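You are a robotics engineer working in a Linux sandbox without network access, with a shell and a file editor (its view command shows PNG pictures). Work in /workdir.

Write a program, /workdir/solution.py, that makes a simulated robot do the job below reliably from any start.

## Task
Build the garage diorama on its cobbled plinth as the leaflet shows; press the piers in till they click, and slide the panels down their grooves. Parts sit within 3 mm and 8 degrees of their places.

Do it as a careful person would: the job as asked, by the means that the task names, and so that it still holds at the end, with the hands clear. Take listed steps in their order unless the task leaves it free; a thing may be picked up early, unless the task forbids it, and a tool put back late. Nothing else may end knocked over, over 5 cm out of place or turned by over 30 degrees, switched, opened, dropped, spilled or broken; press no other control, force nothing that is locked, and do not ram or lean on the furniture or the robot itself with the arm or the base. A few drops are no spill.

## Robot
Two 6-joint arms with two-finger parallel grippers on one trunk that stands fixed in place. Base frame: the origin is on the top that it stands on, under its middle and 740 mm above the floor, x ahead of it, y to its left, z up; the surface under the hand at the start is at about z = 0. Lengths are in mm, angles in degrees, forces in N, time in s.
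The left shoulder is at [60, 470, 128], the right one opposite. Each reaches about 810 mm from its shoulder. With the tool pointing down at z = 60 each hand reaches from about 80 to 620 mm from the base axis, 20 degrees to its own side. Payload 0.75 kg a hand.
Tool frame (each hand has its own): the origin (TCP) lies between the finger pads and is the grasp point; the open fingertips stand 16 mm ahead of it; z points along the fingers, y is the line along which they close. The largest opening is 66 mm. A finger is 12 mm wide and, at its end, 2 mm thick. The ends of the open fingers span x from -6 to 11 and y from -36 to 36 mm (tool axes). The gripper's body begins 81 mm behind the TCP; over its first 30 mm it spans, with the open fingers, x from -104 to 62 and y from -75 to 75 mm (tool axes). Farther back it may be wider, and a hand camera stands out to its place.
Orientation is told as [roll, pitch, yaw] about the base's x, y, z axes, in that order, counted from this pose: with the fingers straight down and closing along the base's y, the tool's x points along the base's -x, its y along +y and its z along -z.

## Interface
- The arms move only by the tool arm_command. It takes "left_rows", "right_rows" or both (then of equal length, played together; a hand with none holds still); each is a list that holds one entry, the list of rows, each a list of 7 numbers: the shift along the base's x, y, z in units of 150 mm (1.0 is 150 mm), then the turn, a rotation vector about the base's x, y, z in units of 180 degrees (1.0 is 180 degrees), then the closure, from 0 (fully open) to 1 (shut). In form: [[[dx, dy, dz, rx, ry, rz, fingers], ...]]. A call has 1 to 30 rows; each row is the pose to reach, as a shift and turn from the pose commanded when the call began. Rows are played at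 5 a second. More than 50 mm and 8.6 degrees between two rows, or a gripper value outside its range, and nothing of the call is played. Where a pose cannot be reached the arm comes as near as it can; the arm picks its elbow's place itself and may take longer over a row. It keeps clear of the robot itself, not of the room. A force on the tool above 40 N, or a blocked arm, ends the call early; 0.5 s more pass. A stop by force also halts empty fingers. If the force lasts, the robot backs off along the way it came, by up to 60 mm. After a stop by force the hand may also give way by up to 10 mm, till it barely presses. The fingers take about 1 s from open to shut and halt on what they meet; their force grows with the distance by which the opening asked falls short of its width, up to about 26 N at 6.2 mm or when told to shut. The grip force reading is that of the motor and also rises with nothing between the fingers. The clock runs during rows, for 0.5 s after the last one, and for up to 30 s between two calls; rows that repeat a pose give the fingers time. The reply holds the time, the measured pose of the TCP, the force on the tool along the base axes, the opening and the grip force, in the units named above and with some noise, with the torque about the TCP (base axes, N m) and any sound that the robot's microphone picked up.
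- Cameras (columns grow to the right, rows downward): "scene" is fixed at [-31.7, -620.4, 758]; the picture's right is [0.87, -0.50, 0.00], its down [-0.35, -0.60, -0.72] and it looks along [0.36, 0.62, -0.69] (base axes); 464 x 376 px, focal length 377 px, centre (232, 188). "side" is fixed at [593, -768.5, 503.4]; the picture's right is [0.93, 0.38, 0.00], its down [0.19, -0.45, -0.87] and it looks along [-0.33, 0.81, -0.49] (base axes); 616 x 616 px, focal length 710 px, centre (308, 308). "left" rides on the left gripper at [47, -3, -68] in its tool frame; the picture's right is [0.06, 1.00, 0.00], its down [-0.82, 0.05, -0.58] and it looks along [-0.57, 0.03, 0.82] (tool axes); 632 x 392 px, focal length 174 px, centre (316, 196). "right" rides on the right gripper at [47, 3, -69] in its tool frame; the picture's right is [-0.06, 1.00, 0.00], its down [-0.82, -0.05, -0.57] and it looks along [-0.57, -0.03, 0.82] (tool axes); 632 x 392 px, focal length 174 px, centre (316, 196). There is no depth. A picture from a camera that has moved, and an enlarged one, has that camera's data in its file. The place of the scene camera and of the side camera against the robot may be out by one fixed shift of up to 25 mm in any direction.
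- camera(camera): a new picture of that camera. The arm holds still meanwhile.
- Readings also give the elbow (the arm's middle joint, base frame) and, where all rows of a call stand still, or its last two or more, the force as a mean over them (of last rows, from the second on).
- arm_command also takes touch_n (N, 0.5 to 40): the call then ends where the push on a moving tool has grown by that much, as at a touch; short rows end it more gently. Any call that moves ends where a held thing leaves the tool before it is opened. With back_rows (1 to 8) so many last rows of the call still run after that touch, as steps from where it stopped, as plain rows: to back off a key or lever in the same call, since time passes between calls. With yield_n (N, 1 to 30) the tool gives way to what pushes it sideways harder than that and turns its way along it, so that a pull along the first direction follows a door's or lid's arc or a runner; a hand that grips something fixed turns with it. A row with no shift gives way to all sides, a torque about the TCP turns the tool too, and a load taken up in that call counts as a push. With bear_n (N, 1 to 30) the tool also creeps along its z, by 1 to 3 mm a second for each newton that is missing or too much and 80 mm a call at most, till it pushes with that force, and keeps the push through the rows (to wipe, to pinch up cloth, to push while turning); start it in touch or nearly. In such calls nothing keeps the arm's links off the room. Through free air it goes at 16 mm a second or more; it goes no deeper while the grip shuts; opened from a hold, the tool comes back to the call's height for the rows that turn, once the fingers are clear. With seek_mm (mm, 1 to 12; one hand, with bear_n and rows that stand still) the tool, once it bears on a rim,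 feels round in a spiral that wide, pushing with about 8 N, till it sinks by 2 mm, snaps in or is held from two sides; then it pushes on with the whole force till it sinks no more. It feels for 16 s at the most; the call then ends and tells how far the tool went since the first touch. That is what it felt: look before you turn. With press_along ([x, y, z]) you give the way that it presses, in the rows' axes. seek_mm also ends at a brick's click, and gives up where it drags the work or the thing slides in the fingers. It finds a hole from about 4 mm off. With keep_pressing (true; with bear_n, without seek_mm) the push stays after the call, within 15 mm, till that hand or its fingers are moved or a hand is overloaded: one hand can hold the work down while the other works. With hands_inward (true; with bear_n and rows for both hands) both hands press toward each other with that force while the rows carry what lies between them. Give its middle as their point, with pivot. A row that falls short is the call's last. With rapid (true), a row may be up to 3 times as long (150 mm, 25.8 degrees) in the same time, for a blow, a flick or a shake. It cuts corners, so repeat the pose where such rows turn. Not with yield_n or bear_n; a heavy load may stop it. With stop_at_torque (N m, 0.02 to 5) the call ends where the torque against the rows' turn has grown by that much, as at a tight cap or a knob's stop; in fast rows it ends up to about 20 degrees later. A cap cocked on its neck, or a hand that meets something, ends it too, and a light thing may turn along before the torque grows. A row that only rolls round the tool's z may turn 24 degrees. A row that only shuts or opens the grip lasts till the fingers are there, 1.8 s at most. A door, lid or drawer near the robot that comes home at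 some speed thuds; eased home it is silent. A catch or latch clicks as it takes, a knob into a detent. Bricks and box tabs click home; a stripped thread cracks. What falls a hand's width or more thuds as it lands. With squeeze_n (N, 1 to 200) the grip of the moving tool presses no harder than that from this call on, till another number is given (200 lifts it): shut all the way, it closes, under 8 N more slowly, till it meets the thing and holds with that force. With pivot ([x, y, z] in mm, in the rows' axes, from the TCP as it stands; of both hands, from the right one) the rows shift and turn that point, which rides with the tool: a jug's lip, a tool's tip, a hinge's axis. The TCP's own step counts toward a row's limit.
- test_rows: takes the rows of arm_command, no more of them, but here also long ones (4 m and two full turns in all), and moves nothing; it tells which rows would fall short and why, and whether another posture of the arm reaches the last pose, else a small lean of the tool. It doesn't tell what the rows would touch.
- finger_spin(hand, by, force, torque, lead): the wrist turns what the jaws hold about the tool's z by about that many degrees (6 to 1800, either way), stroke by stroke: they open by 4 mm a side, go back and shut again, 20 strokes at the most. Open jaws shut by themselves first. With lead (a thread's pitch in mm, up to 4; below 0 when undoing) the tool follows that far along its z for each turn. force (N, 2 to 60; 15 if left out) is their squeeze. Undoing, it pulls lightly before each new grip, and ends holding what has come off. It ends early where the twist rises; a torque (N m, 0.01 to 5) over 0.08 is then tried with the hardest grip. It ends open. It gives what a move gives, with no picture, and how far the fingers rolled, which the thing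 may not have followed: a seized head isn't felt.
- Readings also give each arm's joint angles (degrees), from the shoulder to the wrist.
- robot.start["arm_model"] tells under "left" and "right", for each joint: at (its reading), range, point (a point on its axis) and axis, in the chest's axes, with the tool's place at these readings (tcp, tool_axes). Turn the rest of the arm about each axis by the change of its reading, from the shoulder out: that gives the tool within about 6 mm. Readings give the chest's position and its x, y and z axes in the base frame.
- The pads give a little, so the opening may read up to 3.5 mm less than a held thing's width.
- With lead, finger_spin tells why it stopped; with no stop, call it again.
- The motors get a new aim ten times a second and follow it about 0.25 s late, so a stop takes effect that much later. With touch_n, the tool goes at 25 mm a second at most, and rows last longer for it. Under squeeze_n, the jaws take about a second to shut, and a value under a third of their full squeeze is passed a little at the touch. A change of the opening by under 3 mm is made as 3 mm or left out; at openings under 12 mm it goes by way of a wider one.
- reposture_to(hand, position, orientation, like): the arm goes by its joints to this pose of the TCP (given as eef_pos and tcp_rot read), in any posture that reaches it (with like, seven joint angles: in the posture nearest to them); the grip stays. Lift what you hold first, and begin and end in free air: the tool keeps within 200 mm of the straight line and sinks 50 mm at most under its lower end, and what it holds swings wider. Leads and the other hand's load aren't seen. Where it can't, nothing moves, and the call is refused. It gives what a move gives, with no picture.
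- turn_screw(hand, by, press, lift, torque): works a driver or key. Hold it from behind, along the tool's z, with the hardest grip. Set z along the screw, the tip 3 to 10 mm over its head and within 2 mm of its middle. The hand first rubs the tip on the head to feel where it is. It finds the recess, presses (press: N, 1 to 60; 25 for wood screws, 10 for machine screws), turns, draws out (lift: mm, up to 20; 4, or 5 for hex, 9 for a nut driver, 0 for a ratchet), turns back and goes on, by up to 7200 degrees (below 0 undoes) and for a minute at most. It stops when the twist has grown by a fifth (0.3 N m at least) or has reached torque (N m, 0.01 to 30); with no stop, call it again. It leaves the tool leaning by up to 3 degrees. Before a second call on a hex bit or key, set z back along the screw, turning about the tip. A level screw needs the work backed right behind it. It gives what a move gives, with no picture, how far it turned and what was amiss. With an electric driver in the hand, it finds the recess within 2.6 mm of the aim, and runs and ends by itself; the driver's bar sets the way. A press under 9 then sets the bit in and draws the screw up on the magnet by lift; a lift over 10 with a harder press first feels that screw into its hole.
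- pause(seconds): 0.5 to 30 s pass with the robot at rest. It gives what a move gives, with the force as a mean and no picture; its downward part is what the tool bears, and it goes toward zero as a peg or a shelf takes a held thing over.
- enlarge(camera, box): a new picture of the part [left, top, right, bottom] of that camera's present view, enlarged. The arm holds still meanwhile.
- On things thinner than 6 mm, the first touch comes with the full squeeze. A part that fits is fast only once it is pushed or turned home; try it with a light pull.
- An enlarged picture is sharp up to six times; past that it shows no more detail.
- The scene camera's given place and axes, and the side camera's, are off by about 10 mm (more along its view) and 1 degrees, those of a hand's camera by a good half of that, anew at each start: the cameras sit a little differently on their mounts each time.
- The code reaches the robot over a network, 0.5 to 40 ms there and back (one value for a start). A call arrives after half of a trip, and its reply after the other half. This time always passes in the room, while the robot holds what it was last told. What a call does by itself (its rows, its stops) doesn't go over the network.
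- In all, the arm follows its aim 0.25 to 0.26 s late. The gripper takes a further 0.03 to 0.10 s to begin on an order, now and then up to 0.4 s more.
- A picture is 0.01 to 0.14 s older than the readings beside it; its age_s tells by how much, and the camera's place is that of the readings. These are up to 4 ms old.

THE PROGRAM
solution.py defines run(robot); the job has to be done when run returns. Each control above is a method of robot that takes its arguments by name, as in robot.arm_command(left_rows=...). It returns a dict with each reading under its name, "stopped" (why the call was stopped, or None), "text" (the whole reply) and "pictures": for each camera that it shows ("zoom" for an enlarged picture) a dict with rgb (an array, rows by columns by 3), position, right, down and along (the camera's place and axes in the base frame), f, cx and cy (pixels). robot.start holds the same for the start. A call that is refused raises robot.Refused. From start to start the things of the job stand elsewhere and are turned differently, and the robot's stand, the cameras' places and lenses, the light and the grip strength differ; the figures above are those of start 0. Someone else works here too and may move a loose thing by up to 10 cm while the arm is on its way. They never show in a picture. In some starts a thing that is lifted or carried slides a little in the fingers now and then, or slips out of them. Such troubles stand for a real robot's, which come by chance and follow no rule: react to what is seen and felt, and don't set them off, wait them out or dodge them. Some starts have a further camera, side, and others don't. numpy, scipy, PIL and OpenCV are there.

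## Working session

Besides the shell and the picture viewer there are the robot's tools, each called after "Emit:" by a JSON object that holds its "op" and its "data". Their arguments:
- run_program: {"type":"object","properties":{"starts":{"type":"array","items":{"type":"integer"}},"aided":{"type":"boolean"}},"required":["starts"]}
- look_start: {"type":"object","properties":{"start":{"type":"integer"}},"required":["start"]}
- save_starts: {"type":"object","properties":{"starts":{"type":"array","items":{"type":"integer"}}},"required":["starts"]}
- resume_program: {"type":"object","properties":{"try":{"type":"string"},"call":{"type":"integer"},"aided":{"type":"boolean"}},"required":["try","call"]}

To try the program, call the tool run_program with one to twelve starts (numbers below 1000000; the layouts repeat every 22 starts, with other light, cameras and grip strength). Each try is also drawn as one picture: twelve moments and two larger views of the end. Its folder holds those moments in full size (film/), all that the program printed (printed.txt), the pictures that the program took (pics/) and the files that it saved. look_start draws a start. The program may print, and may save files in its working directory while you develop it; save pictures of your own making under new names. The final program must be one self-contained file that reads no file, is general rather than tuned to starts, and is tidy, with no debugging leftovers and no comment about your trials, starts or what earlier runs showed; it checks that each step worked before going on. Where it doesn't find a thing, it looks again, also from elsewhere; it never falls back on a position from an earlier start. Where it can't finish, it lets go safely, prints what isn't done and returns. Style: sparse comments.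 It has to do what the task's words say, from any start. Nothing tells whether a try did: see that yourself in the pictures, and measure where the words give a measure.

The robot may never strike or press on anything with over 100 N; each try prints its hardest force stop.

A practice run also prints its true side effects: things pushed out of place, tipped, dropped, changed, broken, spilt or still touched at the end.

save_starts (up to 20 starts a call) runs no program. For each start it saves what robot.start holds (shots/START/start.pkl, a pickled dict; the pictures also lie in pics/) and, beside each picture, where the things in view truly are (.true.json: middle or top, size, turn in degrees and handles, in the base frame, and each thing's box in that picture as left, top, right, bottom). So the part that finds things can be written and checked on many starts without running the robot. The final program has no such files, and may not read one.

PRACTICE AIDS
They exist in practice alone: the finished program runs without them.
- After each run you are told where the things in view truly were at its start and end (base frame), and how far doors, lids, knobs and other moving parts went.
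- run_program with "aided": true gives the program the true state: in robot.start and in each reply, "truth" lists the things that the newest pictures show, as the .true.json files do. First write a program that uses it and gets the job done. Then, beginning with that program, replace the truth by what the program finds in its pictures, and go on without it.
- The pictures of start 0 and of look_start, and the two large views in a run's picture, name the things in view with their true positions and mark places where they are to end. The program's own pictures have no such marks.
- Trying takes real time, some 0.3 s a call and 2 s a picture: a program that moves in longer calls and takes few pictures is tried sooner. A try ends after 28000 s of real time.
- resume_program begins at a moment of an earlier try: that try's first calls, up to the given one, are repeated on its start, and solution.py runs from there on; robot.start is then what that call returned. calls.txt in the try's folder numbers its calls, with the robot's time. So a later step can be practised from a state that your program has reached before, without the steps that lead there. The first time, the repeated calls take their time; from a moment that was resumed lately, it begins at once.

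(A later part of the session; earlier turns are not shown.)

```bash
cd /workdir; ls runs/031_start134 | head -50; grep -n "DROPPED\|missing\|search\|step" runs/031_start134/trace.txt | head -80; cat dev/trace.py
```

```text
calls.txt
film
film.png
fits.pkl
imprints.pkl
log.pkl
pics
printed.txt
search1.pkl
search10.pkl
search11.pkl
search12.pkl
search13.pkl
search14.pkl
search15.pkl
search2.pkl
search3.pkl
search4.pkl
search5.pkl
search6.pkl
search7.pkl
search8.pkl
search9.pkl
solution.py
start.pkl
states.pkl
trace.txt
1:  96  183.7 searched [-380. -520.  260.  520.] 42 views; missing []
20:  96  183.7 ==== step 0 tall pier
26: 106  228.5    DROPPED at [-115.  -28.  106.]
29: 122  260.7 searched [-266. -179.   39.  122.] 6 views; missing []
63: 148  292.6 ==== step 1 tall pier
69: 158  308.0    DROPPED at [ -7.  82. 147.]
72: 177  341.9 searched [-262.  -69.  144.  234.] 7 views; missing []
164: 384  551.9 searched [-44. -42. 261. 260.] 12 views; missing ['tall pier']
196: 410  588.2 ==== step 2 tall pier
202: 420  601.6    DROPPED at [ 32.   2. 114.]
213: 472  693.8 searched [-262. -178.   39.  125.] 12 views; missing ['tall pier']
244: 495  716.2 ==== step 3 tall pier
245: 597  922.5 searched [-380. -520.  260.  520.] 48 views; missing ['tall pier']
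261: 597  922.5 ==== step 4 short pier
268: 608  959.6    DROPPED at [-111. -145.   94.]
271: 643 1032.0 searched [-278. -433.   39.    4.] 14 views; missing ['tall pier']
305: 676 1073.7 ==== step 5 short pier
322: 702 1102.8 ==== step 6 long window panel
339: 731 1136.2 ==== step 7 door panel
354: 758 1170.8 ==== step 8 short window panel
371: 789 1201.8 ==== step 9 short window panel
386: 815 1230.0 ==== step 10 yard panel
414: 880 1298.3 ==== step 11 yard panel
440: 927 1361.0 ==== step 12 roof
446: 936 1373.6    DROPPED at [  85. -297.   78.]
449: 959 1409.3 searched [ -65. -455.  236. -147.] 10 views; missing ['tall pier']
470: 987 1438.8 ==== step 13 chimney
477: 998 1458.6    DROPPED at [ 113. -276.  174.]
480:1025 1505.2 searched [ -61. -551.  262. -126.] 12 views; missing ['tall pier']
507:1062 1557.4 ==== step 14 drum
513:1073 1576.1    DROPPED at [ -30. -129.  134.]
516:1106 1638.2 searched [-222. -352.  120.   21.] 14 views; missing ['tall pier']
546:1152 1706.2 ==== step 15 drum
553:1162 1722.4    DROPPED at [-144. -371.   57.]
556:1185 1758.8 searched [-295. -521.    6. -221.] 10 views; missing ['tall pier']
588:1234 1815.0 ==== step 16 pump
594:1244 1831.3    DROPPED at [ -27. -289.   77.]
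597:1267 1866.8 searched [-180. -440.  124. -139.] 10 views; missing ['tall pier']
614:1295 1897.5 ==== step 17 lantern
620:1306 1915.7    DROPPED at [   9. -317.  197.]
623:1329 1951.7 searched [-180. -510.  161. -167.] 10 views; missing ['tall pier']
709:1528 2180.8 searched [-173.  -37.  136.  271.] 12 views; missing ['tall pier']
732:1589 2304.0 searched [-299. -223.    1.   82.] 12 views; missing ['tall pier']


# ---- development tracing ----
import pickle, time, json, traceback, os
np.set_printoptions(suppress=True, linewidth=200, precision=2)
U6 = np.array([1, 1, 1, 57.3, 57.3, 57.3])
TR = dict(robot=None, n=0, fits=[], bench=None, label='')
def note(*a): open('trace.txt', 'a').write('%4d %6.1f ' % (TR['robot'].n, TR['robot'].t) + ' '.join(str(x) for x in a) + '\n')
class Logged:
    def __init__(s, robot, n=0):
        s.robot = robot; s.start = robot.start; s.Refused = robot.Refused; s.log = []; s.n = n; s.t = 0
    def __getattr__(s, name):
        def call(**k):
            try: r = getattr(s.robot, name)(**k)
            except s.Refused as e: note('   !! REFUSED', name, str(e)[:150]); raise
            s.n += 1; s.t = r.get('time', s.t)
            s.log.append(dict(n=s.n, name=name, args=k, reply={a: b for a, b in r.items() if a != 'pictures'}))
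            x = ' | '.join(l for l in r.get('text', '').split('\n') if 'heard' in l)
            if r.get('stopped') or x: note('   !!', r.get('stopped') or '', x)
            return r
        return call
def save(name, o): pickle.dump(o, open(name + '.pkl', 'wb'))
def vdict(v):
    d = dict(v.__dict__); d.pop('clear', 0); h = d.pop('hand'); d['tool'] = h.T; d['opening'] = 2 * abs(h.shape.solids[0][0][0, 1]) - 1
    d['rgb'] = cv2.imencode('.jpg', d['rgb'], [cv2.IMWRITE_JPEG_QUALITY, 96, cv2.IMWRITE_JPEG_SAMPLING_FACTOR, cv2.IMWRITE_JPEG_SAMPLING_FACTOR_444])[1]; return d
def tdict(t): return (getattr(t.shape, 'name', 'plinth' if t.shape is PLINTH else 'seat'), t.T.copy(), t.fit)
def tback(d):
    t = Thing(KINDS[d[0]], d[1]); t.fit = d[2] if d[2:] else 0.45; return t
def adict(a): return {k: v for k, v in a.__dict__.items() if k not in ('robot', 'lens')}
def bdict(b):
    return dict(arms=[adict(a) for a in b.arms], busy=b.busy and b.busy.name, plinth=b.plinth and b.plinth.T, fixtures=[t.T for t in b.fixtures], loose=[tdict(t) for t in b.loose],
                built=[tdict(t) for t in b.built], bare=np.packbits(b.bare), ground=np.round(b.ground).astype(np.uint16), n=TR['robot'].n)
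def wrap(owner, name, before=None, after=None):
    f = owner[name] if isinstance(owner, dict) else getattr(owner, name)
    def g(*a, **k):
        c = before(*a, **k) if before else None
        try: r = f(*a, **k)
        except Trouble as e:
            if not hasattr(e, 'told'): e.told = 1; note('   TROUBLE in', name, e)
            raise
        if after: after(r, c, *a, **k)
        return r
    if isinstance(owner, dict): owner[name] = g
    else: setattr(owner, name, g)
def fit_after(r, T0, thing, views, spread, others=(), frame=None, levels=None):
    import sys
    who = [sys._getframe(k).f_code.co_name for k in range(2, 8)]; who = [w for w in who if w in ('approach', 'measure', 'track', 'sight_seat', 'confirm', 'inspect')]
    if not who: return
    F = frame if frame is not None else pose(thing.middle); p = F[:3, 3] if who[0] in ('sight_seat', 'track') else apply(T0, (0, 0, 0))
    d = np.r_[(apply(thing.T @ inv(T0), p) - p) @ F[:3, :3], gap(thing.T, T0)[3:] @ F[:3, :3]] * U6
    note('   fit#%d' % len(TR['fits']), who[0], '%.2f' % thing.fit, d)
    TR['fits'].append(dict(who=who[0], name=tdict(thing)[0], T0=T0, T=thing.T, fit=thing.fit, views=[vdict(v) for v in views], spread=spread, others=[tdict(t) for t in others], frame=frame, n=TR['robot'].n))
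wrap(globals(), 'fit', lambda thing, *a, **k: thing.T.copy(), fit_after)
def desc(T): return 'lean %.0f az %.0f' % (np.arccos(-T[2, 2]) / DEG, math.atan2(-T[1, 0], -T[0, 0]) / DEG)
def chose(c, _, bench, place, avoid):
    m = c.move; note('MOVE', c.kind.name, c.arm.name, 'cost %.1f' % m.cost, c.part.middle.round(), desc(c.part.T @ m.turn @ m.grasp), '->', m.target[:3, 3].round(), desc(m.target @ m.grasp), 'goal' if m.final else 'STATION', '' if m.wary else 'UNWARY')
wrap(globals(), 'choose', None, chose)
def step_begin(bench, place, *a):
    k = PLACES.index(place); TR.setdefault('states', {})[k] = bdict(bench); note('==== step', k, place.kind.name); TR['label'] += ' %d:' % k
wrap(globals(), 'install', step_begin)
def touched(r, c, s, aim, entry):
    note('   touch', r, 'aim', aim * [1, 1, 57.3], 'off', s.offset() * U6 - [0, 0, entry, 0, 0, 0], 'Fz %.0f' % s.arm.force[2], 'calls', TR['robot'].n - c); TR['label'] += 'i' if r else '.'
wrap(Arm, 'settle', lambda *a, **k: TR['robot'].n, lambda r, c, a, T, tip=(0, 0, 0), *x, **k: note('        settle', r, TR['robot'].n - c, a.miss(T, tip) * U6, 'q3 %.0f' % (a.q[2] / DEG)))
wrap(Carry, 'touch_down', lambda *a: TR['robot'].n, touched)
wrap(Carry, 'slide', None, lambda r, c, s, *a: note('   slide', r, s.offset() * U6, 'F', s.arm.force, 'unlatched', s.bench.unlatched()))
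wrap(globals(), 'press', lambda b, *a: b.unlatched(), lambda r, c, b, spot, *a: (note('   press', spot.round(), c, '->', b.unlatched()), TR.__setitem__('label', TR['label'] + 'p')))
wrap(Carry, 'take', None, lambda r, c, s, *a: note('   took', 'w %.1f' % s.arm.opening, gap(s.hold, inv(s.move.grasp)) * U6))
def compared(r, c, s, view, down):
    TR.setdefault('imprints', []).append(dict(n=TR['robot'].n, view=vdict(view), slip=r[0], match=r[1], points=s.points[::10].astype(np.float32)))
    if r[0] is not None: note('   SLIP', (gap(r[0] @ PINCH, PINCH) * U6)[[0, 2, 4]], 'down', down[[0, 2]], 'm %.2f' % r[1]); TR['label'] += '~'
    elif r[1] < 0.3: note('   low match %.2f' % r[1])
wrap(Imprint, 'compare', None, compared)
for name in ('approach', 'bring', 'let_go', 'confirm', 'insert', 'stand', 'perform'): wrap(Carry, name)
wrap(Carry, 'give_back', lambda s: (note('   GIVE BACK', s.hold is not None), TR.__setitem__('label', TR['label'] + 'G')))
wrap(Bench, 'find_plinth_again', lambda b: b.plinth.T, lambda r, c, b: (note('   PLINTH AGAIN', gap(b.plinth.T, c) * U6), TR.__setitem__('label', TR['label'] + 'P')))
wrap(Carry, 'stand', None, lambda *a: TR.__setitem__('label', TR['label'] + '*'))
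def searched(r, c, b, area, views, rounds):
    TR['searches'] = TR.get('searches', 0) + 1; TR['label'] += 'S'
    save('search%d' % TR['searches'], dict(views=[vdict(v) for v in views], area=area, bench=c))
    note('searched', np.ravel(area).round(), len(views), 'views; missing', [k.name for k in b.missing()])
    for t in b.loose: note('     ', t.shape.name, t.middle.round(1), 'up', t.T[:3, 2], 'yaw %.0f' % (heading(t.T) / DEG), 'fit %.2f' % t.fit)
    if b.missing(): print('missing', [k.name for k in b.missing()])
wrap(Bench, 'search', lambda b, *a: bdict(b), searched)
KINDS = {p.kind.name: p.kind for p in PLACES}
def restore(bench, D):
    for a, d in zip(bench.arms, D['arms']): a.__dict__.update(d); a.load = np.zeros((0, 3))
    bench.busy = {a.name: a for a in bench.arms}.get(D['busy']); bench.plinth = Thing(PLINTH, D['plinth'])
    bench.fixtures = [Thing(s, T) for s, T in zip((ARM_BASE, ARM_BASE, MAST), D['fixtures'])]
    bench.loose, bench.built = ([tback(d) for d in D[k]] for k in ('loose', 'built'))
    bench.bare = np.unpackbits(D['bare']).reshape(MAP_SIZE) > 0; bench.ground = D['ground'].astype(np.float32)
    if 'clicks' not in D['arms'][0]: bench.arms[0].clicks = sum(t.shape.clicks for t in bench.built)
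real_run = run
def run(robot):
    TR['robot'] = robot = Logged(robot); t0 = time.time(); G = globals(); save('start', {k: v for k, v in robot.start.items() if k != 'pictures'})
    if 'RESUME' in G:
        import zlib, base64
        k, D = pickle.loads(zlib.decompress(base64.b64decode(RESUME))); robot.n = D['n']
        for n in ('left', 'right'):
            robot.start.setdefault('pictures', {}).setdefault(n, dict(rgb=np.zeros((392, 632, 3), np.uint8), f=174, cx=316, cy=196, right=X, down=Y, along=Z, position=X))
        def survey(b):
            restore(b, D)
            for a in b.arms: a.lens.f = a.lens_f
        Bench.survey = survey
        inst = install
        G['install'] = lambda bench, place, *a: inst(bench, place, *a) if PLACES.index(place) >= k else None
    if 'LAST' in G:
        inst2 = G['install']
        def limited(bench, place, *a):
            if PLACES.index(place) > LAST: TR.setdefault('states', {})[PLACES.index(place)] = bdict(bench); raise Trouble('dev stop')
            return inst2(bench, place, *a)
        G['install'] = limited
    wrap(Bench, '__init__', None, lambda r, c, b, robot: [setattr(a, 'lens_f', a.lens.f) for a in b.arms])
    try: real_run(robot)
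    except Exception: print(traceback.format_exc()[-900:])
    finally:
        print(TR['label'], '| calls', robot.n, 't', robot.t, 'real %.0f' % (time.time() - t0))
        save('log', robot.log); save('imprints', TR.get('imprints', [])); save('fits', TR['fits']); save('states', TR.get('states', {}))
```

View /workdir/runs/031_start134/film.png

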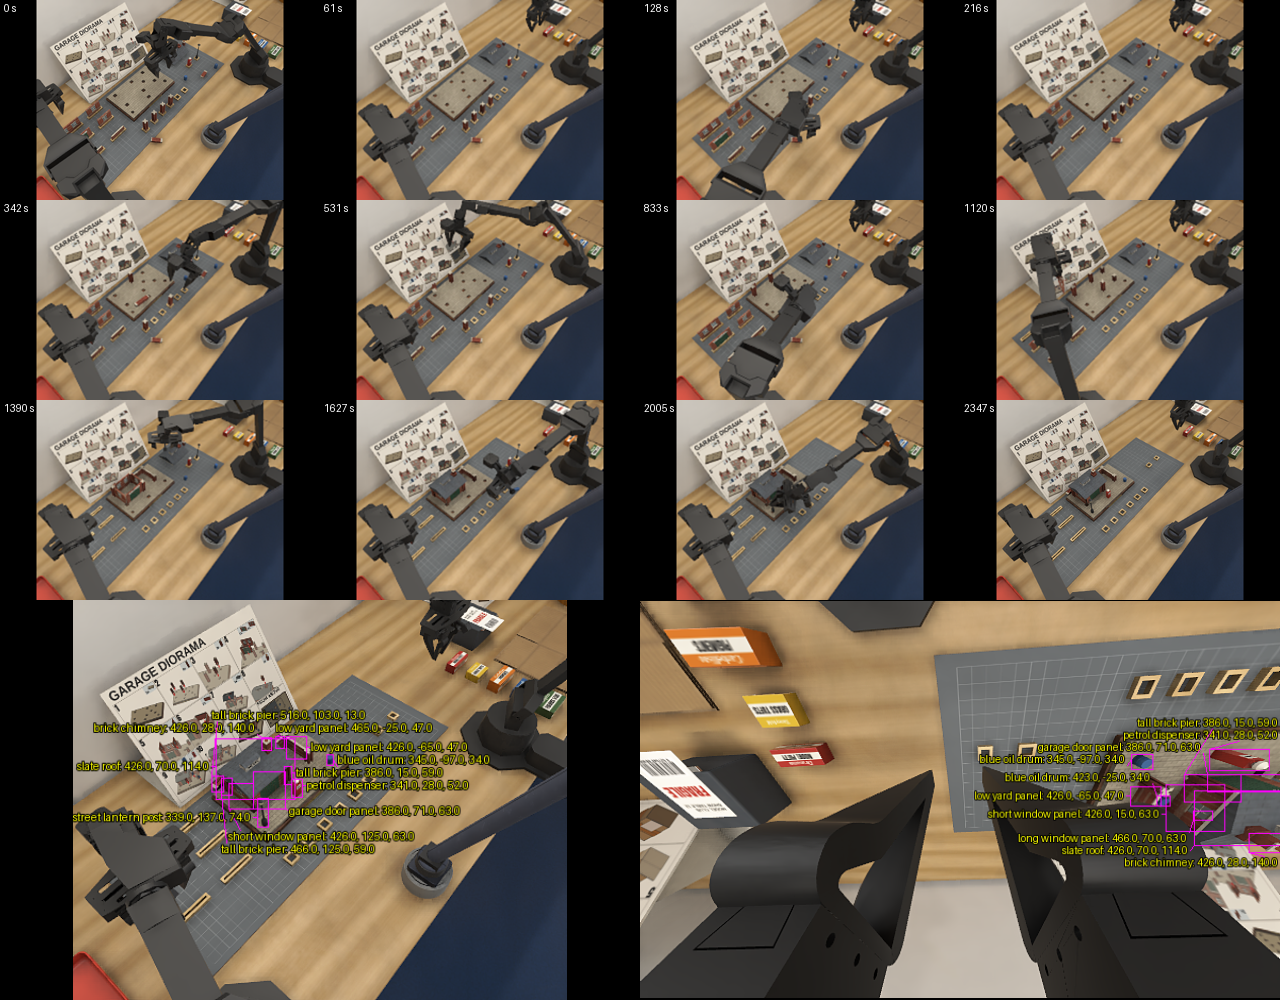

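```bash
cd /workdir && cat src/m5_find.py src/m7_bench.py
```

```text
VOXEL = np.array([3.0, 3.0, 4.0])
FIELD = np.array([[-380.0, -520.0], [260.0, 520.0]])


class Evidence:
    """For each paint and each cell of space, the share of the views that show that paint there."""

    def __init__(self, views, area=FIELD):
        self.low = np.r_[area[0], 2.0]
        self.size = np.r_[(area[1] - area[0]) // VOXEL[:2], 37].astype(int)
        cells = self.low + np.indices([*self.size[:2], 1]).reshape(3, *self.size[:2]).transpose(1, 2, 0) * VOXEL
        sums = np.zeros((self.size[2], *self.size[:2], 7), np.float32)
        for view in views:
            clear = view.clear[..., None]
            image = np.dstack([likeness(view, view.blurred(0.6))[..., :HOLE] * clear, clear])
            parts = np.ascontiguousarray(image[..., :4]), np.ascontiguousarray(image[..., 4:])
            level = ((cells - view.T[:3, 3]) @ view.T[:3, :3]).astype(np.float32)
            for k, total in enumerate(sums):
                p = level + np.float32(k * VOXEL[2] * view.T[2, :3])
                uv = p[..., :2] / np.maximum(p[..., 2:], 1) * np.float32(view.f) + view.c.astype(np.float32)
                weight = (p[..., 2:] > 30) * 1e4 / (np.einsum("ijk,ijk->ij", p, p)[..., None] + 2e4)
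                total += weight * np.dstack([cv2.remap(part, uv, None, cv2.INTER_LINEAR) for part in parts])
        self.share = (sums[..., :-1] / (sums[..., -1:] + 0.03)).transpose(3, 1, 2, 0)

    def at(self, paints, points):
        i, j, k = np.moveaxis(np.clip(np.rint((points - self.low) / VOXEL).astype(int), 0, self.size - 1), -1, 0)
        return self.share[paints, i, j, k]

    def spots(self, paint):
        """Places over which the paint stands out."""
        top = self.share[paint].max(2)
        found = (top > 0.45) & (top > ndimage.uniform_filter(top, 15) + 0.08)
        return self.low[:2] + np.argwhere(found) * VOXEL[:2]


@functools.lru_cache(None)
def probes(kind):
    """Points in and beside a part, each with a paint and a weight for or against it."""
    main = kind.paints[kind.paints < PALE][0]
    points = kind.filled(2.0, 8.0)
    outside = kind.outside(points)
    paints = np.where((outside < 0).any(1), kind.paints[::-1][(outside[:, ::-1] < 0).argmax(1)], ANY)
    away = outside[:, kind.paints == main].min(1)
    groups = [(paints == main, main, 1), ((away > 3) & (away < 8) & (paints != main) & (points[:, 2] > 0), main, -1),
              ((away < 0) & np.isin(paints, (ANY, GREEN)), main, -0.3), (paints == GREEN, GREEN, 0.3)]
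    if kind is YARD_WALL:
        beside = outside[:, kind.paints == PALE].min(1)
        groups += [(paints == PALE, PALE, 0.4), ((beside > 3) & (beside < 8) & (points[:, 2] > 33), PALE, -0.4)]
    if kind is ROOF:
        groups += [(paints == PALE, PALE, 0.5), (paints == SLATE, SLATE, 0.5), (paints == SLATE, PALE, -0.5)]
    chance, rows = np.random.default_rng(0), []
    for members, paint, weight in groups:
        chosen = chance.permutation(points[members])[:int(90 * abs(weight))]
        rows += [[*point, paint, weight / len(chosen)] for point in chosen]
    rows = np.array(rows)
    return main, points[paints == main].mean(0), rows[:, :3], rows[:, 3].astype(int), rows[:, 4]


def floor_at(points, plinth):
    level = MAT_TOP * (np.abs(points[..., :2]) < MAT_HALF).all(-1)
    local = (points[..., :2] - plinth.T[:2, 3]) @ plinth.T[:2, :2]
    return np.where((np.abs(local) < PLINTH.solids[1][0][-1, :2]).all(-1), PLINTH_TOP, level)


def showing(thing, views, count):
    """The views that show most of a thing from nearby."""
    corners = apply(thing.T, thing.shape.corners[::len(thing.shape.corners) // 16 + 1])

    def worth(view):
        offset = corners - view.T[:3, 3]
        clear = view.hand.shape.cast(view.hand.T, view.T[:3, 3], unit(offset))[0] > norm(offset)
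        return (clear & view.inside(view.project(corners))).mean() ** 2 * view.f / norm(offset).mean()

    return sorted(views, key=worth, reverse=True)[:count]


def resting_spread(thing, plinth, shift, turn):
    """How far off a resting part may be, in mm and degrees; one that lies or overhangs may also lean."""
    uneven = np.ptp(floor_at(apply(thing.T, thing.shape.corners), plinth)) > 0
    lean = 3.0 if uneven else 1.5 if thing.lying else 0.5
    return [shift, shift, 2.0 if uneven else 0.4, lean, lean, turn]


def find_plinth(evidence, views, shape=PLINTH):
    level = evidence.share[PALE, :, :, int((PLINTH_TOP - evidence.low[2]) / VOXEL[2])]
    cells = evidence.low[:2] + np.indices(level.shape).transpose(1, 2, 0) * VOXEL[:2]
    top = ndimage.binary_opening(ndimage.binary_fill_holes((level > 0.5) & (np.abs(cells) < MAT_HALF).all(2)), iterations=3)
    labels, count = ndimage.label(top)
    if not count:
        return None
    middle, size, angle = cv2.minAreaRect(cells[labels == np.bincount(labels[top]).argmax()].astype(np.float32))
    guesses = [Thing(shape, pose([*middle, 0], rot_z((angle + 90 * (size[0] > size[1]) + turn) * DEG))) for turn in (0, 180)]
    best = max((fit(guess, showing(guess, views, 6), [6, 6, 0.3, 0.1, 0.1, 2]) for guess in guesses), key=lambda t: t.fit)
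    return best if best.fit > 0.4 else None


def guesses_for(kind, evidence, plinth, taken, count):
    """The resting poses of a part that agree best with the evidence."""
    main, heart, points, paints, weights = probes(kind)
    spots, found = evidence.spots(main), []
    spots = spots[~taken.ravel()[map_index(spots)]]
    floors = floor_at(spots, plinth)
    for rest in kind.rests if len(spots) else []:
        turns = kind.turns if rest[2, 2] > 0.5 else 1
        for yaw in np.arange(0, 360 / turns, 7.5 if kind.radius > 35 else 15) * DEG:
            R = rot_z(yaw) @ rest
            origins = np.c_[spots - (R @ heart)[:2], floors - (kind.corners @ R[2]).min()]
            rough = evidence.at(paints[::6], origins[:, None] + points[::6] @ R.T) @ weights[::6]
            origins = origins[np.argsort(-rough)[:150]]
            scores = evidence.at(paints, origins[:, None] + points @ R.T) @ weights
            found += [(score, origin, R) for score, origin in zip(scores, origins) if score > 0.1]
    chosen = []
    for score, origin, R in sorted(found, key=lambda f: -f[0]):
        T = pose(origin, R)
        if len(chosen) < count and not any(norm(apply(T, kind.middle) - other.middle) < 0.3 * kind.radius + 8
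                                           and R[:, 2] @ other.T[:3, 2] > 0.5 for other in chosen):
            chosen.append(Thing(kind, T))
            chosen[-1].evidence = score
    return chosen


def overlap(a, b, share=0.25, margin=2):
    """Whether two things would stand in each other."""
    if norm(a.middle - b.middle) > a.shape.radius + b.shape.radius:
        return False
    a, b = sorted((a, b), key=lambda t: t.shape.radius)
    points = a.shape.filled(3.0)
    points = points[a.shape.outside(points).min(1) < 0]
    return (b.shape.outside(apply(inv(b.T) @ a.T, points)).min(1) < margin).mean() > share


def best_turn(thing, turns, views, spread, others, favour=1.0, **options):
    """Fits a part at several turns about the middle of its main paint; keeps the best, favouring the first."""
    heart = apply(thing.T, probes(thing.shape)[1])
    tries = [Thing(thing.shape, nudged(thing.T, np.r_[0, 0, 0, 0, 0, turn * DEG], heart)) for turn in turns]
    return max((fit(t, views, spread, others, **options) for t in tries), key=lambda t: t.fit * favour ** (t is tries[0]))


def fit_guess(guess, views, plinth, known):
    """Fits a part whose turn the evidence leaves in doubt."""
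    kind, others = guess.shape, [plinth, *known]
    spread, turns = resting_spread(guess, plinth, 3, 7), [0]
    if guess.lying:
        turns = [0, -20, 20]
    elif kind.turns < 24 and np.ptp(kind.corners[:, 1]) < 30:
        turns = np.arange(0, 360 / kind.turns, 22.5)
    tries = []
    for aside in (0, -7, 7):
        start = Thing(kind, guess.T @ pose(aside * (Y if guess.lying else X)))
        rough = best_turn(start, turns, views, spread, others, levels=(1,))
        tries.append(best_turn(rough, [0, 180] if guess.lying else [0], views, spread, others, levels=(0.5, 0, 0)))
        if not 0.15 < tries[0].fit < 0.36:
            break
    part = max(tries, key=lambda thing: thing.fit)
    part.evidence = guess.evidence
    return part


def find_parts(wanted, evidence, views, plinth, known, least):
    """Looks for the wanted kinds of parts, beside the known things."""
    rivals, found, taken = [], [], covered(known, 3)
    for kind in dict.fromkeys(wanted):
        for guess in guesses_for(kind, evidence, plinth, taken, 2 * wanted.count(kind) + 4):
            if not any(overlap(guess, other) for other in known) and not overlap(guess, plinth, 0.1, -1.5):
                rivals.append(fit_guess(guess, showing(guess, views, 4), plinth, known))
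    for rival in sorted(rivals, key=lambda t: -t.fit - 0.3 * t.evidence):
        spare = wanted.count(rival.shape) > sum(other.shape is rival.shape for other in found)
        if spare and rival.fit > least and not any(overlap(rival, other) for other in found + known):
            found.append(rival)
    return found


# Places of the left hand over the mat (x, y, z, yaw, tilt, roll); the right hand mirrors them.
SURVEY = [(0, 300, 170, 0, 0, 0), (40, 260, 150, -60, 10, 10), (10, 330, 160, 70, -10, 0), (-40, 200, 210, -130, 0, -10),
          (-150, 230, 170, -100, 20, 0), (-190, 90, 170, -170, -10, 10), (-130, 130, 170, 30, -15, 0),
          (-80, 100, 150, 0, 25, -10), (30, 100, 140, -45, 0, 0), (-20, 20, 160, -80, 15, 15), (60, 30, 150, -45, 30, 0),
          (70, 160, 150, -150, -10, -10), (90, 280, 140, -90, -10, 0)]
REST = (-90, 400, 230, 0, 0, 0)


def over_mat(arm, x, y, z, yaw, tilt, roll):
    return arm.solve(pose([x, -arm.side * y, z], pointing(-arm.side * yaw * DEG, tilt * DEG, -arm.side * roll * DEG)))


def covered(things, margin):
    """The map's cells within a margin of some things."""
    mask = np.zeros(MAP_SIZE, np.uint8)
    for thing in things:
        cells = np.rint((apply(thing.T, thing.shape.corners)[:, :2] - MAP_LOW) / MAP_CELL).astype(np.int32)
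        cv2.fillConvexPoly(mask, cv2.convexHull(cells[:, ::-1].copy()), 1)
    return cv2.dilate(mask, disc(margin)) > 0


class Bench:
    """The arms, and what is known of the table."""

    def __init__(self, robot):
        self.arms = [Arm(robot, name) for name in ("left", "right")]
        self.busy = self.plinth = None
        self.fixtures, self.loose, self.built = [], [], []
        self.bare = np.zeros(MAP_SIZE, bool)
        self.floor = np.float32(MAT_TOP) * (np.abs(map_points()) < MAT_HALF).all(2)
        self.ground = self.floor

    def things(self, without=None):
        return [thing for thing in [self.plinth, *self.built, *self.loose] if thing and thing is not without]

    def terrain(self, without=None, wary=True):
        return Terrain(self.fixtures + self.things(without), self.ground if wary else self.floor)

    def missing(self):
        kinds = [place.kind for place in PLACES]
        for part in self.loose + self.built:
            kinds.remove(part.shape)
        return kinds

    def unlatched(self):
        """How many of the built piers have been heard to pop out of their click."""
        return sum(part.shape.clicks for part in self.built) - sum(arm.clicks for arm in self.arms)

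    def use(self, arm):
        """Takes the other arm out of the way."""
        other = self.busy
        if other not in (arm, None):
            travel(other, over_mat(other, *REST), self.terrain(wary=False))
        self.busy = arm

    def survey(self):
        """Calibrates both arms on the mat, then finds the plinth and the parts."""
        for arm in self.arms:
            arm.lens.grey = arm.grey = mat_colour([arm.lens], arm.grey)
        to_mat, views = inv(find_mat([arm.lens for arm in self.arms])), []
        for arm in self.arms:
            arm.base = to_mat @ arm.base
            arm.relax()
            arm.swing(over_mat(arm, *REST))
        for arm in self.arms:
            own = []
            for stop in SURVEY:
                arm.swing(over_mat(arm, *stop))
                own.append(arm.look())
            arm.grey = mat_colour(own, arm.grey)
            arm.calibrate([arm.place(view) for view in own])
            arm.swing(over_mat(arm, *REST))
            views += own
        feet = [arm.base[:3, 3] * [1, 1, 0] for arm in self.arms]
        trunk = (feet[0] + feet[1]) / 2 - SHOULDER[0] * unit(np.cross(feet[0] - feet[1], Z))
        self.fixtures = [Thing(ARM_BASE, pose(foot)) for foot in feet] + [Thing(MAST, pose(trunk))]
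        self.plinth = find_plinth(Evidence(views, np.array([-MAT_HALF, MAT_HALF])), views)
        self.map_ground(views)
        self.search(FIELD, views, 3)
        if not self.plinth:
            raise Trouble("the plinth is not to be seen")
        self.map_ground(views)

    def map_ground(self, views):
        """Marks what is neither bare nor a known thing: low stands on the mat, and anything beside it."""
        self.bare |= bare_ground(views)
        racked = [part for part in self.loose if part.shape.slenderness > 3.5 and not part.lying]
        known = self.things() + self.fixtures
        unknown = ~self.bare & np.where(self.floor > 0, ~covered(known, 10) | covered(racked, 10), ~covered(known, 16))
        unknown = cv2.morphologyEx(unknown.astype(np.uint8), cv2.MORPH_OPEN, disc(3))
        depth = MAP_CELL * cv2.distanceTransform(unknown * (self.floor == 0), cv2.DIST_L2, 3)
        self.ground = self.floor + np.maximum(9 * unknown, np.minimum(4 * depth, 20 + 2 * depth)).astype(np.float32)

    def look_over(self, points, views, count, enlarged=False):
        """Adds views of some points, each from the arm that is nearer to them."""
        terrain = self.terrain()
        distances = np.array([norm(points - arm.base[:3, 3]) for arm in self.arms])
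        for arm, distance in sorted(zip(self.arms, distances), key=lambda pair: pair[0] is not self.busy):
            near = points[distance <= distances.min(0)]
            for q in viewpoints(arm, near, terrain, views, math.ceil(count * len(near) / len(points))) if len(near) else []:
                with contextlib.suppress(Trouble):
                    self.use(arm)
                    arm.closure = float(len(arm.load) > 0)
                    travel(arm, q, terrain)
                    views.append(arm.look_at(points) if enlarged else arm.look())
        return views

    def search(self, area, views, rounds):
        """Looks over an area from more and more places till no part is missing."""
        for least in (0.3, 0.28, 0.26)[:rounds]:
            points = map_points()[::8, ::8]
            unknown = ~bare_ground(views) & ~covered(self.things() + self.fixtures, 10)
            unknown = cv2.morphologyEx(unknown.astype(np.uint8), cv2.MORPH_OPEN, disc(3))
            wide = cv2.morphologyEx(unknown, cv2.MORPH_OPEN, disc(45)) * (self.ground > 60) * bool(views)
            open_to = cv2.dilate(unknown & ~cv2.dilate(wide, disc(20)), disc(6))[::8, ::8] > 0
            points = points[open_to & ((points > area[0]) & (points < area[1])).all(2)]
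            if len(points):
                self.look_over(np.c_[points, np.full(len(points), 25.0)], views, 4 + int(np.ptp(area, axis=0).prod() / 6e4))
            evidence = Evidence(views, area)
            self.plinth = self.plinth or find_plinth(evidence, views)
            if self.plinth:
                known = self.fixtures + self.built + self.loose
                self.loose += find_parts(self.missing(), evidence, views, self.plinth, known, least)
            if not self.missing():
                return

    def find_again(self, part, arm):
        """Looks for a part that has gone astray, where it was and under the hand."""
        self.loose.remove(part)
        spots = np.array([part.middle[:2], arm.tool()[:2, 3]])
        self.search(np.clip([spots.min(0) - 150, spots.max(0) + 150], *FIELD + [[-60], [60]]), [], 2)

    def assembly(self, parts):
        """The plinth with some parts on it, as one thing."""
        T = self.plinth.T
        solids = [(apply(inv(T) @ part.T, corners), paint) for part in parts for corners, paint in part.shape.solids]
        return Thing(Shape(PLINTH.solids + solids), T)

    def move_plinth(self, T, focus):
        """Slides the plinth and all on it along the mat, to agree with T at the focus."""
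        twist = gap(T @ inv(self.plinth.T) @ pose(focus), pose(focus)) * [1, 1, 0, 0, 0, 1]
        for thing in [self.plinth, *self.built]:
            thing.T = nudged(thing.T, twist, focus)

    def track(self, views, focus, others):
        """Follows the plinth, which slides a little as parts go in; gives its pose as the views show it, if they do."""
        piers = [part for part in self.built if part.shape.clicks]
        seen = fit(self.assembly(piers), views, [1.8, 1.8, 0.5, 0.15, 0.15, 0.6],
                   [thing for thing in others if thing not in [self.plinth, *piers]], pose(focus))
        if seen.fit > 0.3:
            self.move_plinth(seen.T, focus)
            return seen.T

    def find_plinth_again(self):
        views = self.look_over(apply(self.plinth.T, PLINTH.filled(40.0, 30.0) * [1, 1, 0]) + PLINTH_TOP * Z, [], 6)
        area = np.clip(self.plinth.T[:2, 3] + [[-250, -300], [250, 300]], *FIELD)
        seen = find_plinth(Evidence(views, area), views, self.assembly(self.built).shape)
        if seen:
            self.move_plinth(seen.T, seen.T[:3, 3])

    def stations(self, part, terrain):
        """Free and level places to stand or lay a part on: some that both arms reach, and some near it."""
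        kind, found = part.shape, []
        level = (self.bare & (self.floor > 0)) | covered([self.plinth, part], 2)
        spots = np.array(list(itertools.product(range(-150, 151, 15), range(-405, 406, 15))), float)
        turns = [rot_z(yaw * DEG) for yaw in range(0, 360 // kind.turns, 30)]
        turns += [rot_z(yaw * DEG) @ kind.rests[1] for yaw in range(0, 360, 45) if part.lying and kind.rests[1:]]
        for R in turns:
            foot = kind.filled(5.0, 4.0) @ R.T
            foot = foot[foot[:, 2] < foot[:, 2].min() + 1] * [1, 1, 0]
            floors, rise = floor_at(spots, self.plinth), -(kind.corners @ R[2]).min()
            points = foot + np.c_[spots, floors][:, None]
            free = (level.ravel()[map_index(points)] & (floor_at(points, self.plinth) == points[..., 2])).all(1)
            free &= terrain.cost(np.array([pose(p) for p in np.c_[spots, floors + 9.5]]), foot, (1, 1, 1, 0)) == 0
            free[free] = PLINTH.outside(apply(inv(self.plinth.T), points[free]) - Z)[..., 2:].min((1, 2), initial=1) > 0
            places = np.c_[spots, floors + rise][free]
            for distance in (np.max([norm(places - arm.base[:3, 3]) for arm in self.arms], 0), norm(places - part.middle)):
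                for _ in range(6 if R[2, 2] > 0.5 else 3):
                    if distance.min(initial=np.inf) < np.inf:
                        found.append(pose(places[distance.argmin()], R))
                        distance[norm(places - found[-1][:3, 3]) < 44] = np.inf
        return found
```

```bash
cd /workdir && sed -n '63,72p;84,112p' runs/031_start134/trace.txt | cut -c1-190; echo ...; sed -n '152,165p' runs/031_start134/trace.txt | cut -c1-190; grep -n "tall pier" runs/031_start134/trace.txt | sed -n 1,30p | cut -c1-170
```

```text
 148  292.6 ==== step 1 tall pier
 148  292.6 MOVE tall pier left cost 0.2 [-111.   85.   43.] lean 12 az 179 -> [110. 110.  21.] lean 13 az -0 goal 
 150  297.8    fit#10 approach 0.46 [-0.94 -0.31 -0.07  0.02  0.41  0.2 ]
 151  299.2         settle True 0 [ 0.68 -0.06 -0.08 -0.06 -0.12  0.24] q3 93
 155  301.8    fit#11 measure 0.69 [-0.78 -0.09  0.28 -0.03 -0.35 -0.05]
 155  301.8    took w 15.1 [-0.05 -0.09  0.09 -0.03 -0.23 -0.05]
 158  308.0    DROPPED at [ -7.  82. 147.]
 158  308.0    TROUBLE in bring dropped on purpose
 158  308.0    GIVE BACK True
 177  341.9 searched [-262.  -69.  144.  234.] 7 views; missing []
 177  341.9       yard panel [-39.7 235.4  23.5] up [-0.  0.  1.] yaw -0 fit 0.37
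 177  341.9       short window panel [120.4 228.5  38.4] up [ 0. -0.  1.] yaw -180 fit 0.37
 177  341.9       short window panel [ 45.3 228.2  38.7] up [-0.01 -0.    1.  ] yaw 180 fit 0.35
 177  341.9       long window panel [120.3 355.3  39.1] up [-0.  0.  1.] yaw 0 fit 0.31
 177  341.9       tall pier [-112.   -27.3   43.3] up [ 0. -0.  1.] yaw 4 fit 0.45
 177  341.9       tall pier [-10.7  54.9  37.2] up [-0.13 -0.99  0.01] yaw -166 fit 0.55
 177  341.9 MOVE tall pier left cost 4.8 [-11.  55.  37.] lean 17 az -98 -> [110. 110.  21.] lean 73 az -0 goal 
 180  355.1    fit#12 approach 0.63 [-0.28  0.44 -0.56 -0.46 -0.05  0.04]
 180  355.1    fit#13 approach 0.54 [ 0.03  0.4   0.06 -0.45  0.09  0.03]
 181  356.5         settle True 0 [ 0.25 -0.48  0.99 -0.07 -0.17 -0.19] q3 49
 185  359.4    fit#14 measure 0.62 [-0.05 -0.61  0.69  0.01 -0.26 -0.42]
 185  359.4    took w 15.1 [-0.45 -0.61 -1.48  0.01 -0.31 -0.42]
 188  367.9    SLIP [ 0.82 -0.85 -3.39] down [0.95 0.31] m 0.71
 188  367.9    fit#15 measure 0.59 [ 0.14 -0.4  -0.27 -0.    0.22 -0.24]
 190  367.9    fit#16 track 0.68 [-0.14  0.41 -0.15  0.05  0.01  0.01]
 194  371.5         settle True 3 [ 0.14 -0.12  1.07  0.07 -0.01 -0.49] q3 107
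 197  374.5    touch False aim [0. 0. 0.] off [-0.13 -0.27 -0.72 -0.31 -0.54  0.23] Fz 8 calls 6
 199  375.4    fit#17 measure 0.58 [ 0.21 -0.31 -0.41 -0.01  0.37 -0.14]
 200  376.4         settle True 1 [-0.03  0.52 -0.33  0.19  0.04 -0.36] q3 107
 203  379.3    touch False aim [-0.23  0.34  0.15] off [-0.82 -0.5  -0.61 -0.35 -0.47  0.24] Fz 8 calls 4
 205  380.2    fit#18 measure 0.55 [ 0.18 -0.25 -0.42 -0.01  0.33 -0.06]
 206  381.2         settle True 1 [ 0.48  0.4   0.02 -0.11  0.18 -0.38] q3 107
 209  384.2    touch False aim [0.51 0.41 0.06] off [ 0.05  0.2  -0.86 -0.4  -0.54  0.22] Fz 8 calls 4
 211  385.1    fit#19 measure 0.51 [ 0.14 -0.09 -0.37 -0.02  0.19  0.09]
 212  386.1         settle True 1 [-0.44  0.44 -0.82  0.17  0.11 -0.76] q3 107
 215  389.1    touch False aim [0.6  0.49 0.  ] off [ 0.06 -0.55 -0.8  -0.41 -0.63  0.47] Fz 9 calls 4
 217  389.9    fit#20 measure 0.50 [ 0.07 -0.02 -0.3  -0.02  0.03  0.14]
 218  390.9         settle True 1 [-0.12 -0.38 -0.93 -0.2   0.05 -0.67] q3 107
 221  393.9    touch False aim [0.6  0.49 0.  ] off [ 1.05 -0.04 -0.1  -0.29 -1.4   0.2 ] Fz 10 calls 4
...
 329  474.9    fit#36 measure 0.51 [ 1.03 -0.15 -3.49  0.02  1.63 -0.14]
 330  475.9         settle True 1 [ 0.25  0.47 -0.48  0.   -0.29 -0.71] q3 107
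 333  478.8    touch False aim [ 1.75 -0.2  -0.08] off [ 1.43 -0.52 -0.21 -0.27 -1.15  0.1 ] Fz 9 calls 4
 335  479.7    fit#37 measure 0.50 [ 1.09 -0.14 -3.6   0.03  1.72 -0.16]
 340  483.6         settle True 5 [ 0.53  0.28 -0.62 -0.06 -0.19 -0.49] q3 106
 343  486.5    touch False aim [-0.41  1.62  0.34] off [-0.95  0.97 -1.08 -0.33 -0.6   0.71] Fz 9 calls 8
 345  487.6    fit#38 measure 0.50 [ 1.12 -0.11 -3.84  0.02  1.83 -0.14]
 348  490.1         settle True 3 [ 0.06  0.24  0.58 -0.09  0.04 -0.52] q3 107
 351  493.2    touch False aim [ 1.75 -0.2  -0.08] off [ 1.09 -0.77 -0.68 -0.4  -1.14 -0.18] Fz 9 calls 6
 353  494.1    fit#39 measure 0.50 [ 1.15 -0.01 -4.03  0.02  1.92 -0.05]
 353  494.1    TROUBLE in insert the tall pier does not go into its seat
 353  494.1    GIVE BACK True
 384  551.9 searched [-44. -42. 261. 260.] 12 views; missing ['tall pier']
 384  551.9       short pier [-128.  -283.7   12.8] up [-0.14  0.99 -0.  ] yaw -172 fit 0.70
9:  96  183.7       tall pier [-111.9  -27.8   42.7] up [ 0. -0.  1.] yaw 90 fit 0.49
11:  96  183.7       tall pier [-111.4   84.7   43. ] up [-0.01 -0.    1.  ] yaw 89 fit 0.44
12:  96  183.7       tall pier [-111.9   28.3   43. ] up [ 0. -0.  1.] yaw 92 fit 0.40
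13:  96  183.7       tall pier [-111.7  140.7   43. ] up [-0.01 -0.    1.  ] yaw -0 fit 0.40
20:  96  183.7 ==== step 0 tall pier
21:  96  183.7 MOVE tall pier left cost 1.2 [-112.  -28.   43.] lean 35 az -0 -> [110.   0.  21.] lean 35 az -90 goal 
38: 122  260.7       tall pier [-111.4   84.7   43. ] up [-0.01 -0.    1.  ] yaw 89 fit 0.44
39: 122  260.7       tall pier [-111.9   28.3   43. ] up [ 0. -0.  1.] yaw 92 fit 0.40
40: 122  260.7       tall pier [-111.7  140.7   43. ] up [-0.01 -0.    1.  ] yaw -0 fit 0.40
47: 122  260.7       tall pier [-112.   -27.3   43.3] up [ 0. -0.  1.] yaw 4 fit 0.45
48: 122  260.7 MOVE tall pier left cost 1.2 [-112.   28.   43.] lean 27 az 2 -> [110.   0.  21.] lean 28 az -90 goal 
63: 148  292.6 ==== step 1 tall pier
64: 148  292.6 MOVE tall pier left cost 0.2 [-111.   85.   43.] lean 12 az 179 -> [110. 110.  21.] lean 13 az -0 goal 
81: 177  341.9       tall pier [-111.7  140.7   43. ] up [-0.01 -0.    1.  ] yaw -0 fit 0.40
88: 177  341.9       tall pier [-112.   -27.3   43.3] up [ 0. -0.  1.] yaw 4 fit 0.45
89: 177  341.9       tall pier [-10.7  54.9  37.2] up [-0.13 -0.99  0.01] yaw -166 fit 0.55
90: 177  341.9 MOVE tall pier left cost 4.8 [-11.  55.  37.] lean 17 az -98 -> [110. 110.  21.] lean 73 az -0 goal 
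162: 353  494.1    TROUBLE in insert the tall pier does not go into its seat
164: 384  551.9 searched [-44. -42. 261. 260.] 12 views; missing ['tall pier']
173: 384  551.9       tall pier [-111.7  140.7   43. ] up [-0.01 -0.    1.  ] yaw -0 fit 0.40
180: 384  551.9       tall pier [-112.   -27.3   43.3] up [ 0. -0.  1.] yaw 4 fit 0.45
181: 384  551.9 MOVE tall pier left cost 0.3 [-112.  141.   43.] lean 5 az 180 -> [111. 110.  21.] lean 5 az -0 goal 
196: 410  588.2 ==== step 2 tall pier
197: 410  588.2 MOVE tall pier left cost 0.4 [-112.  -27.   43.] lean 20 az -86 -> [31. -0. 21.] lean 20 az -90 goal 
213: 472  693.8 searched [-262. -178.   39.  125.] 12 views; missing ['tall pier']
228: 472  693.8       tall pier [-111.2  -27.3   43.2] up [-0.01 -0.01  1.  ] yaw 5 fit 0.48
229: 472  693.8 MOVE tall pier left cost 0.5 [-111.  -27.   43.] lean 12 az -85 -> [31. -0. 21.] lean 13 az -90 goal 
244: 495  716.2 ==== step 3 tall pier
245: 597  922.5 searched [-380. -520.  260.  520.] 48 views; missing ['tall pier']
260: 597  922.5    TROUBLE in choose no tall pier is to be seen
```

```bash
cd /workdir && sed -n '352,366p' runs/031_start134/calls.txt | cut -c1-200; cat dev/sf.py; OMP_NUM_THREADS=1 python3 dev/sf.py 031_start134 0.6 14 15 16 39
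```

```text
352 494.1 s arm_command
353 494.1 s enlarge
354 496.1 s arm_command
355 496.8 s arm_command
356 497.7 s arm_command
357 499.4 s arm_command
358 503.0 s arm_command
359 503.0 s camera
360 505.1 s arm_command
361 505.1 s camera
362 509.1 s arm_command
363 509.1 s camera
364 511.4 s arm_command
365 511.4 s camera
366 515.3 s arm_command
# usage: sf.py RUN scale idx... ; shows fits
exec(open('/workdir/dev/lib.py').read())
import sys
F=load_fits(sys.argv[1]); ims=[]; sc=float(sys.argv[2])
for i in sys.argv[3:]:
    raw=i.endswith('r'); i=int(i.rstrip('r')); f=F[i]
    for v in f['views']:
        th=[] if f['name']=='seat' or raw else [Thing(KINDS[f['name']],f['T'])]
        ims.append(label(overlay(v,th,scale=sc),'%d %s %.2f'%(i,f['who'],f['fit'])))
show(tile(ims))
```

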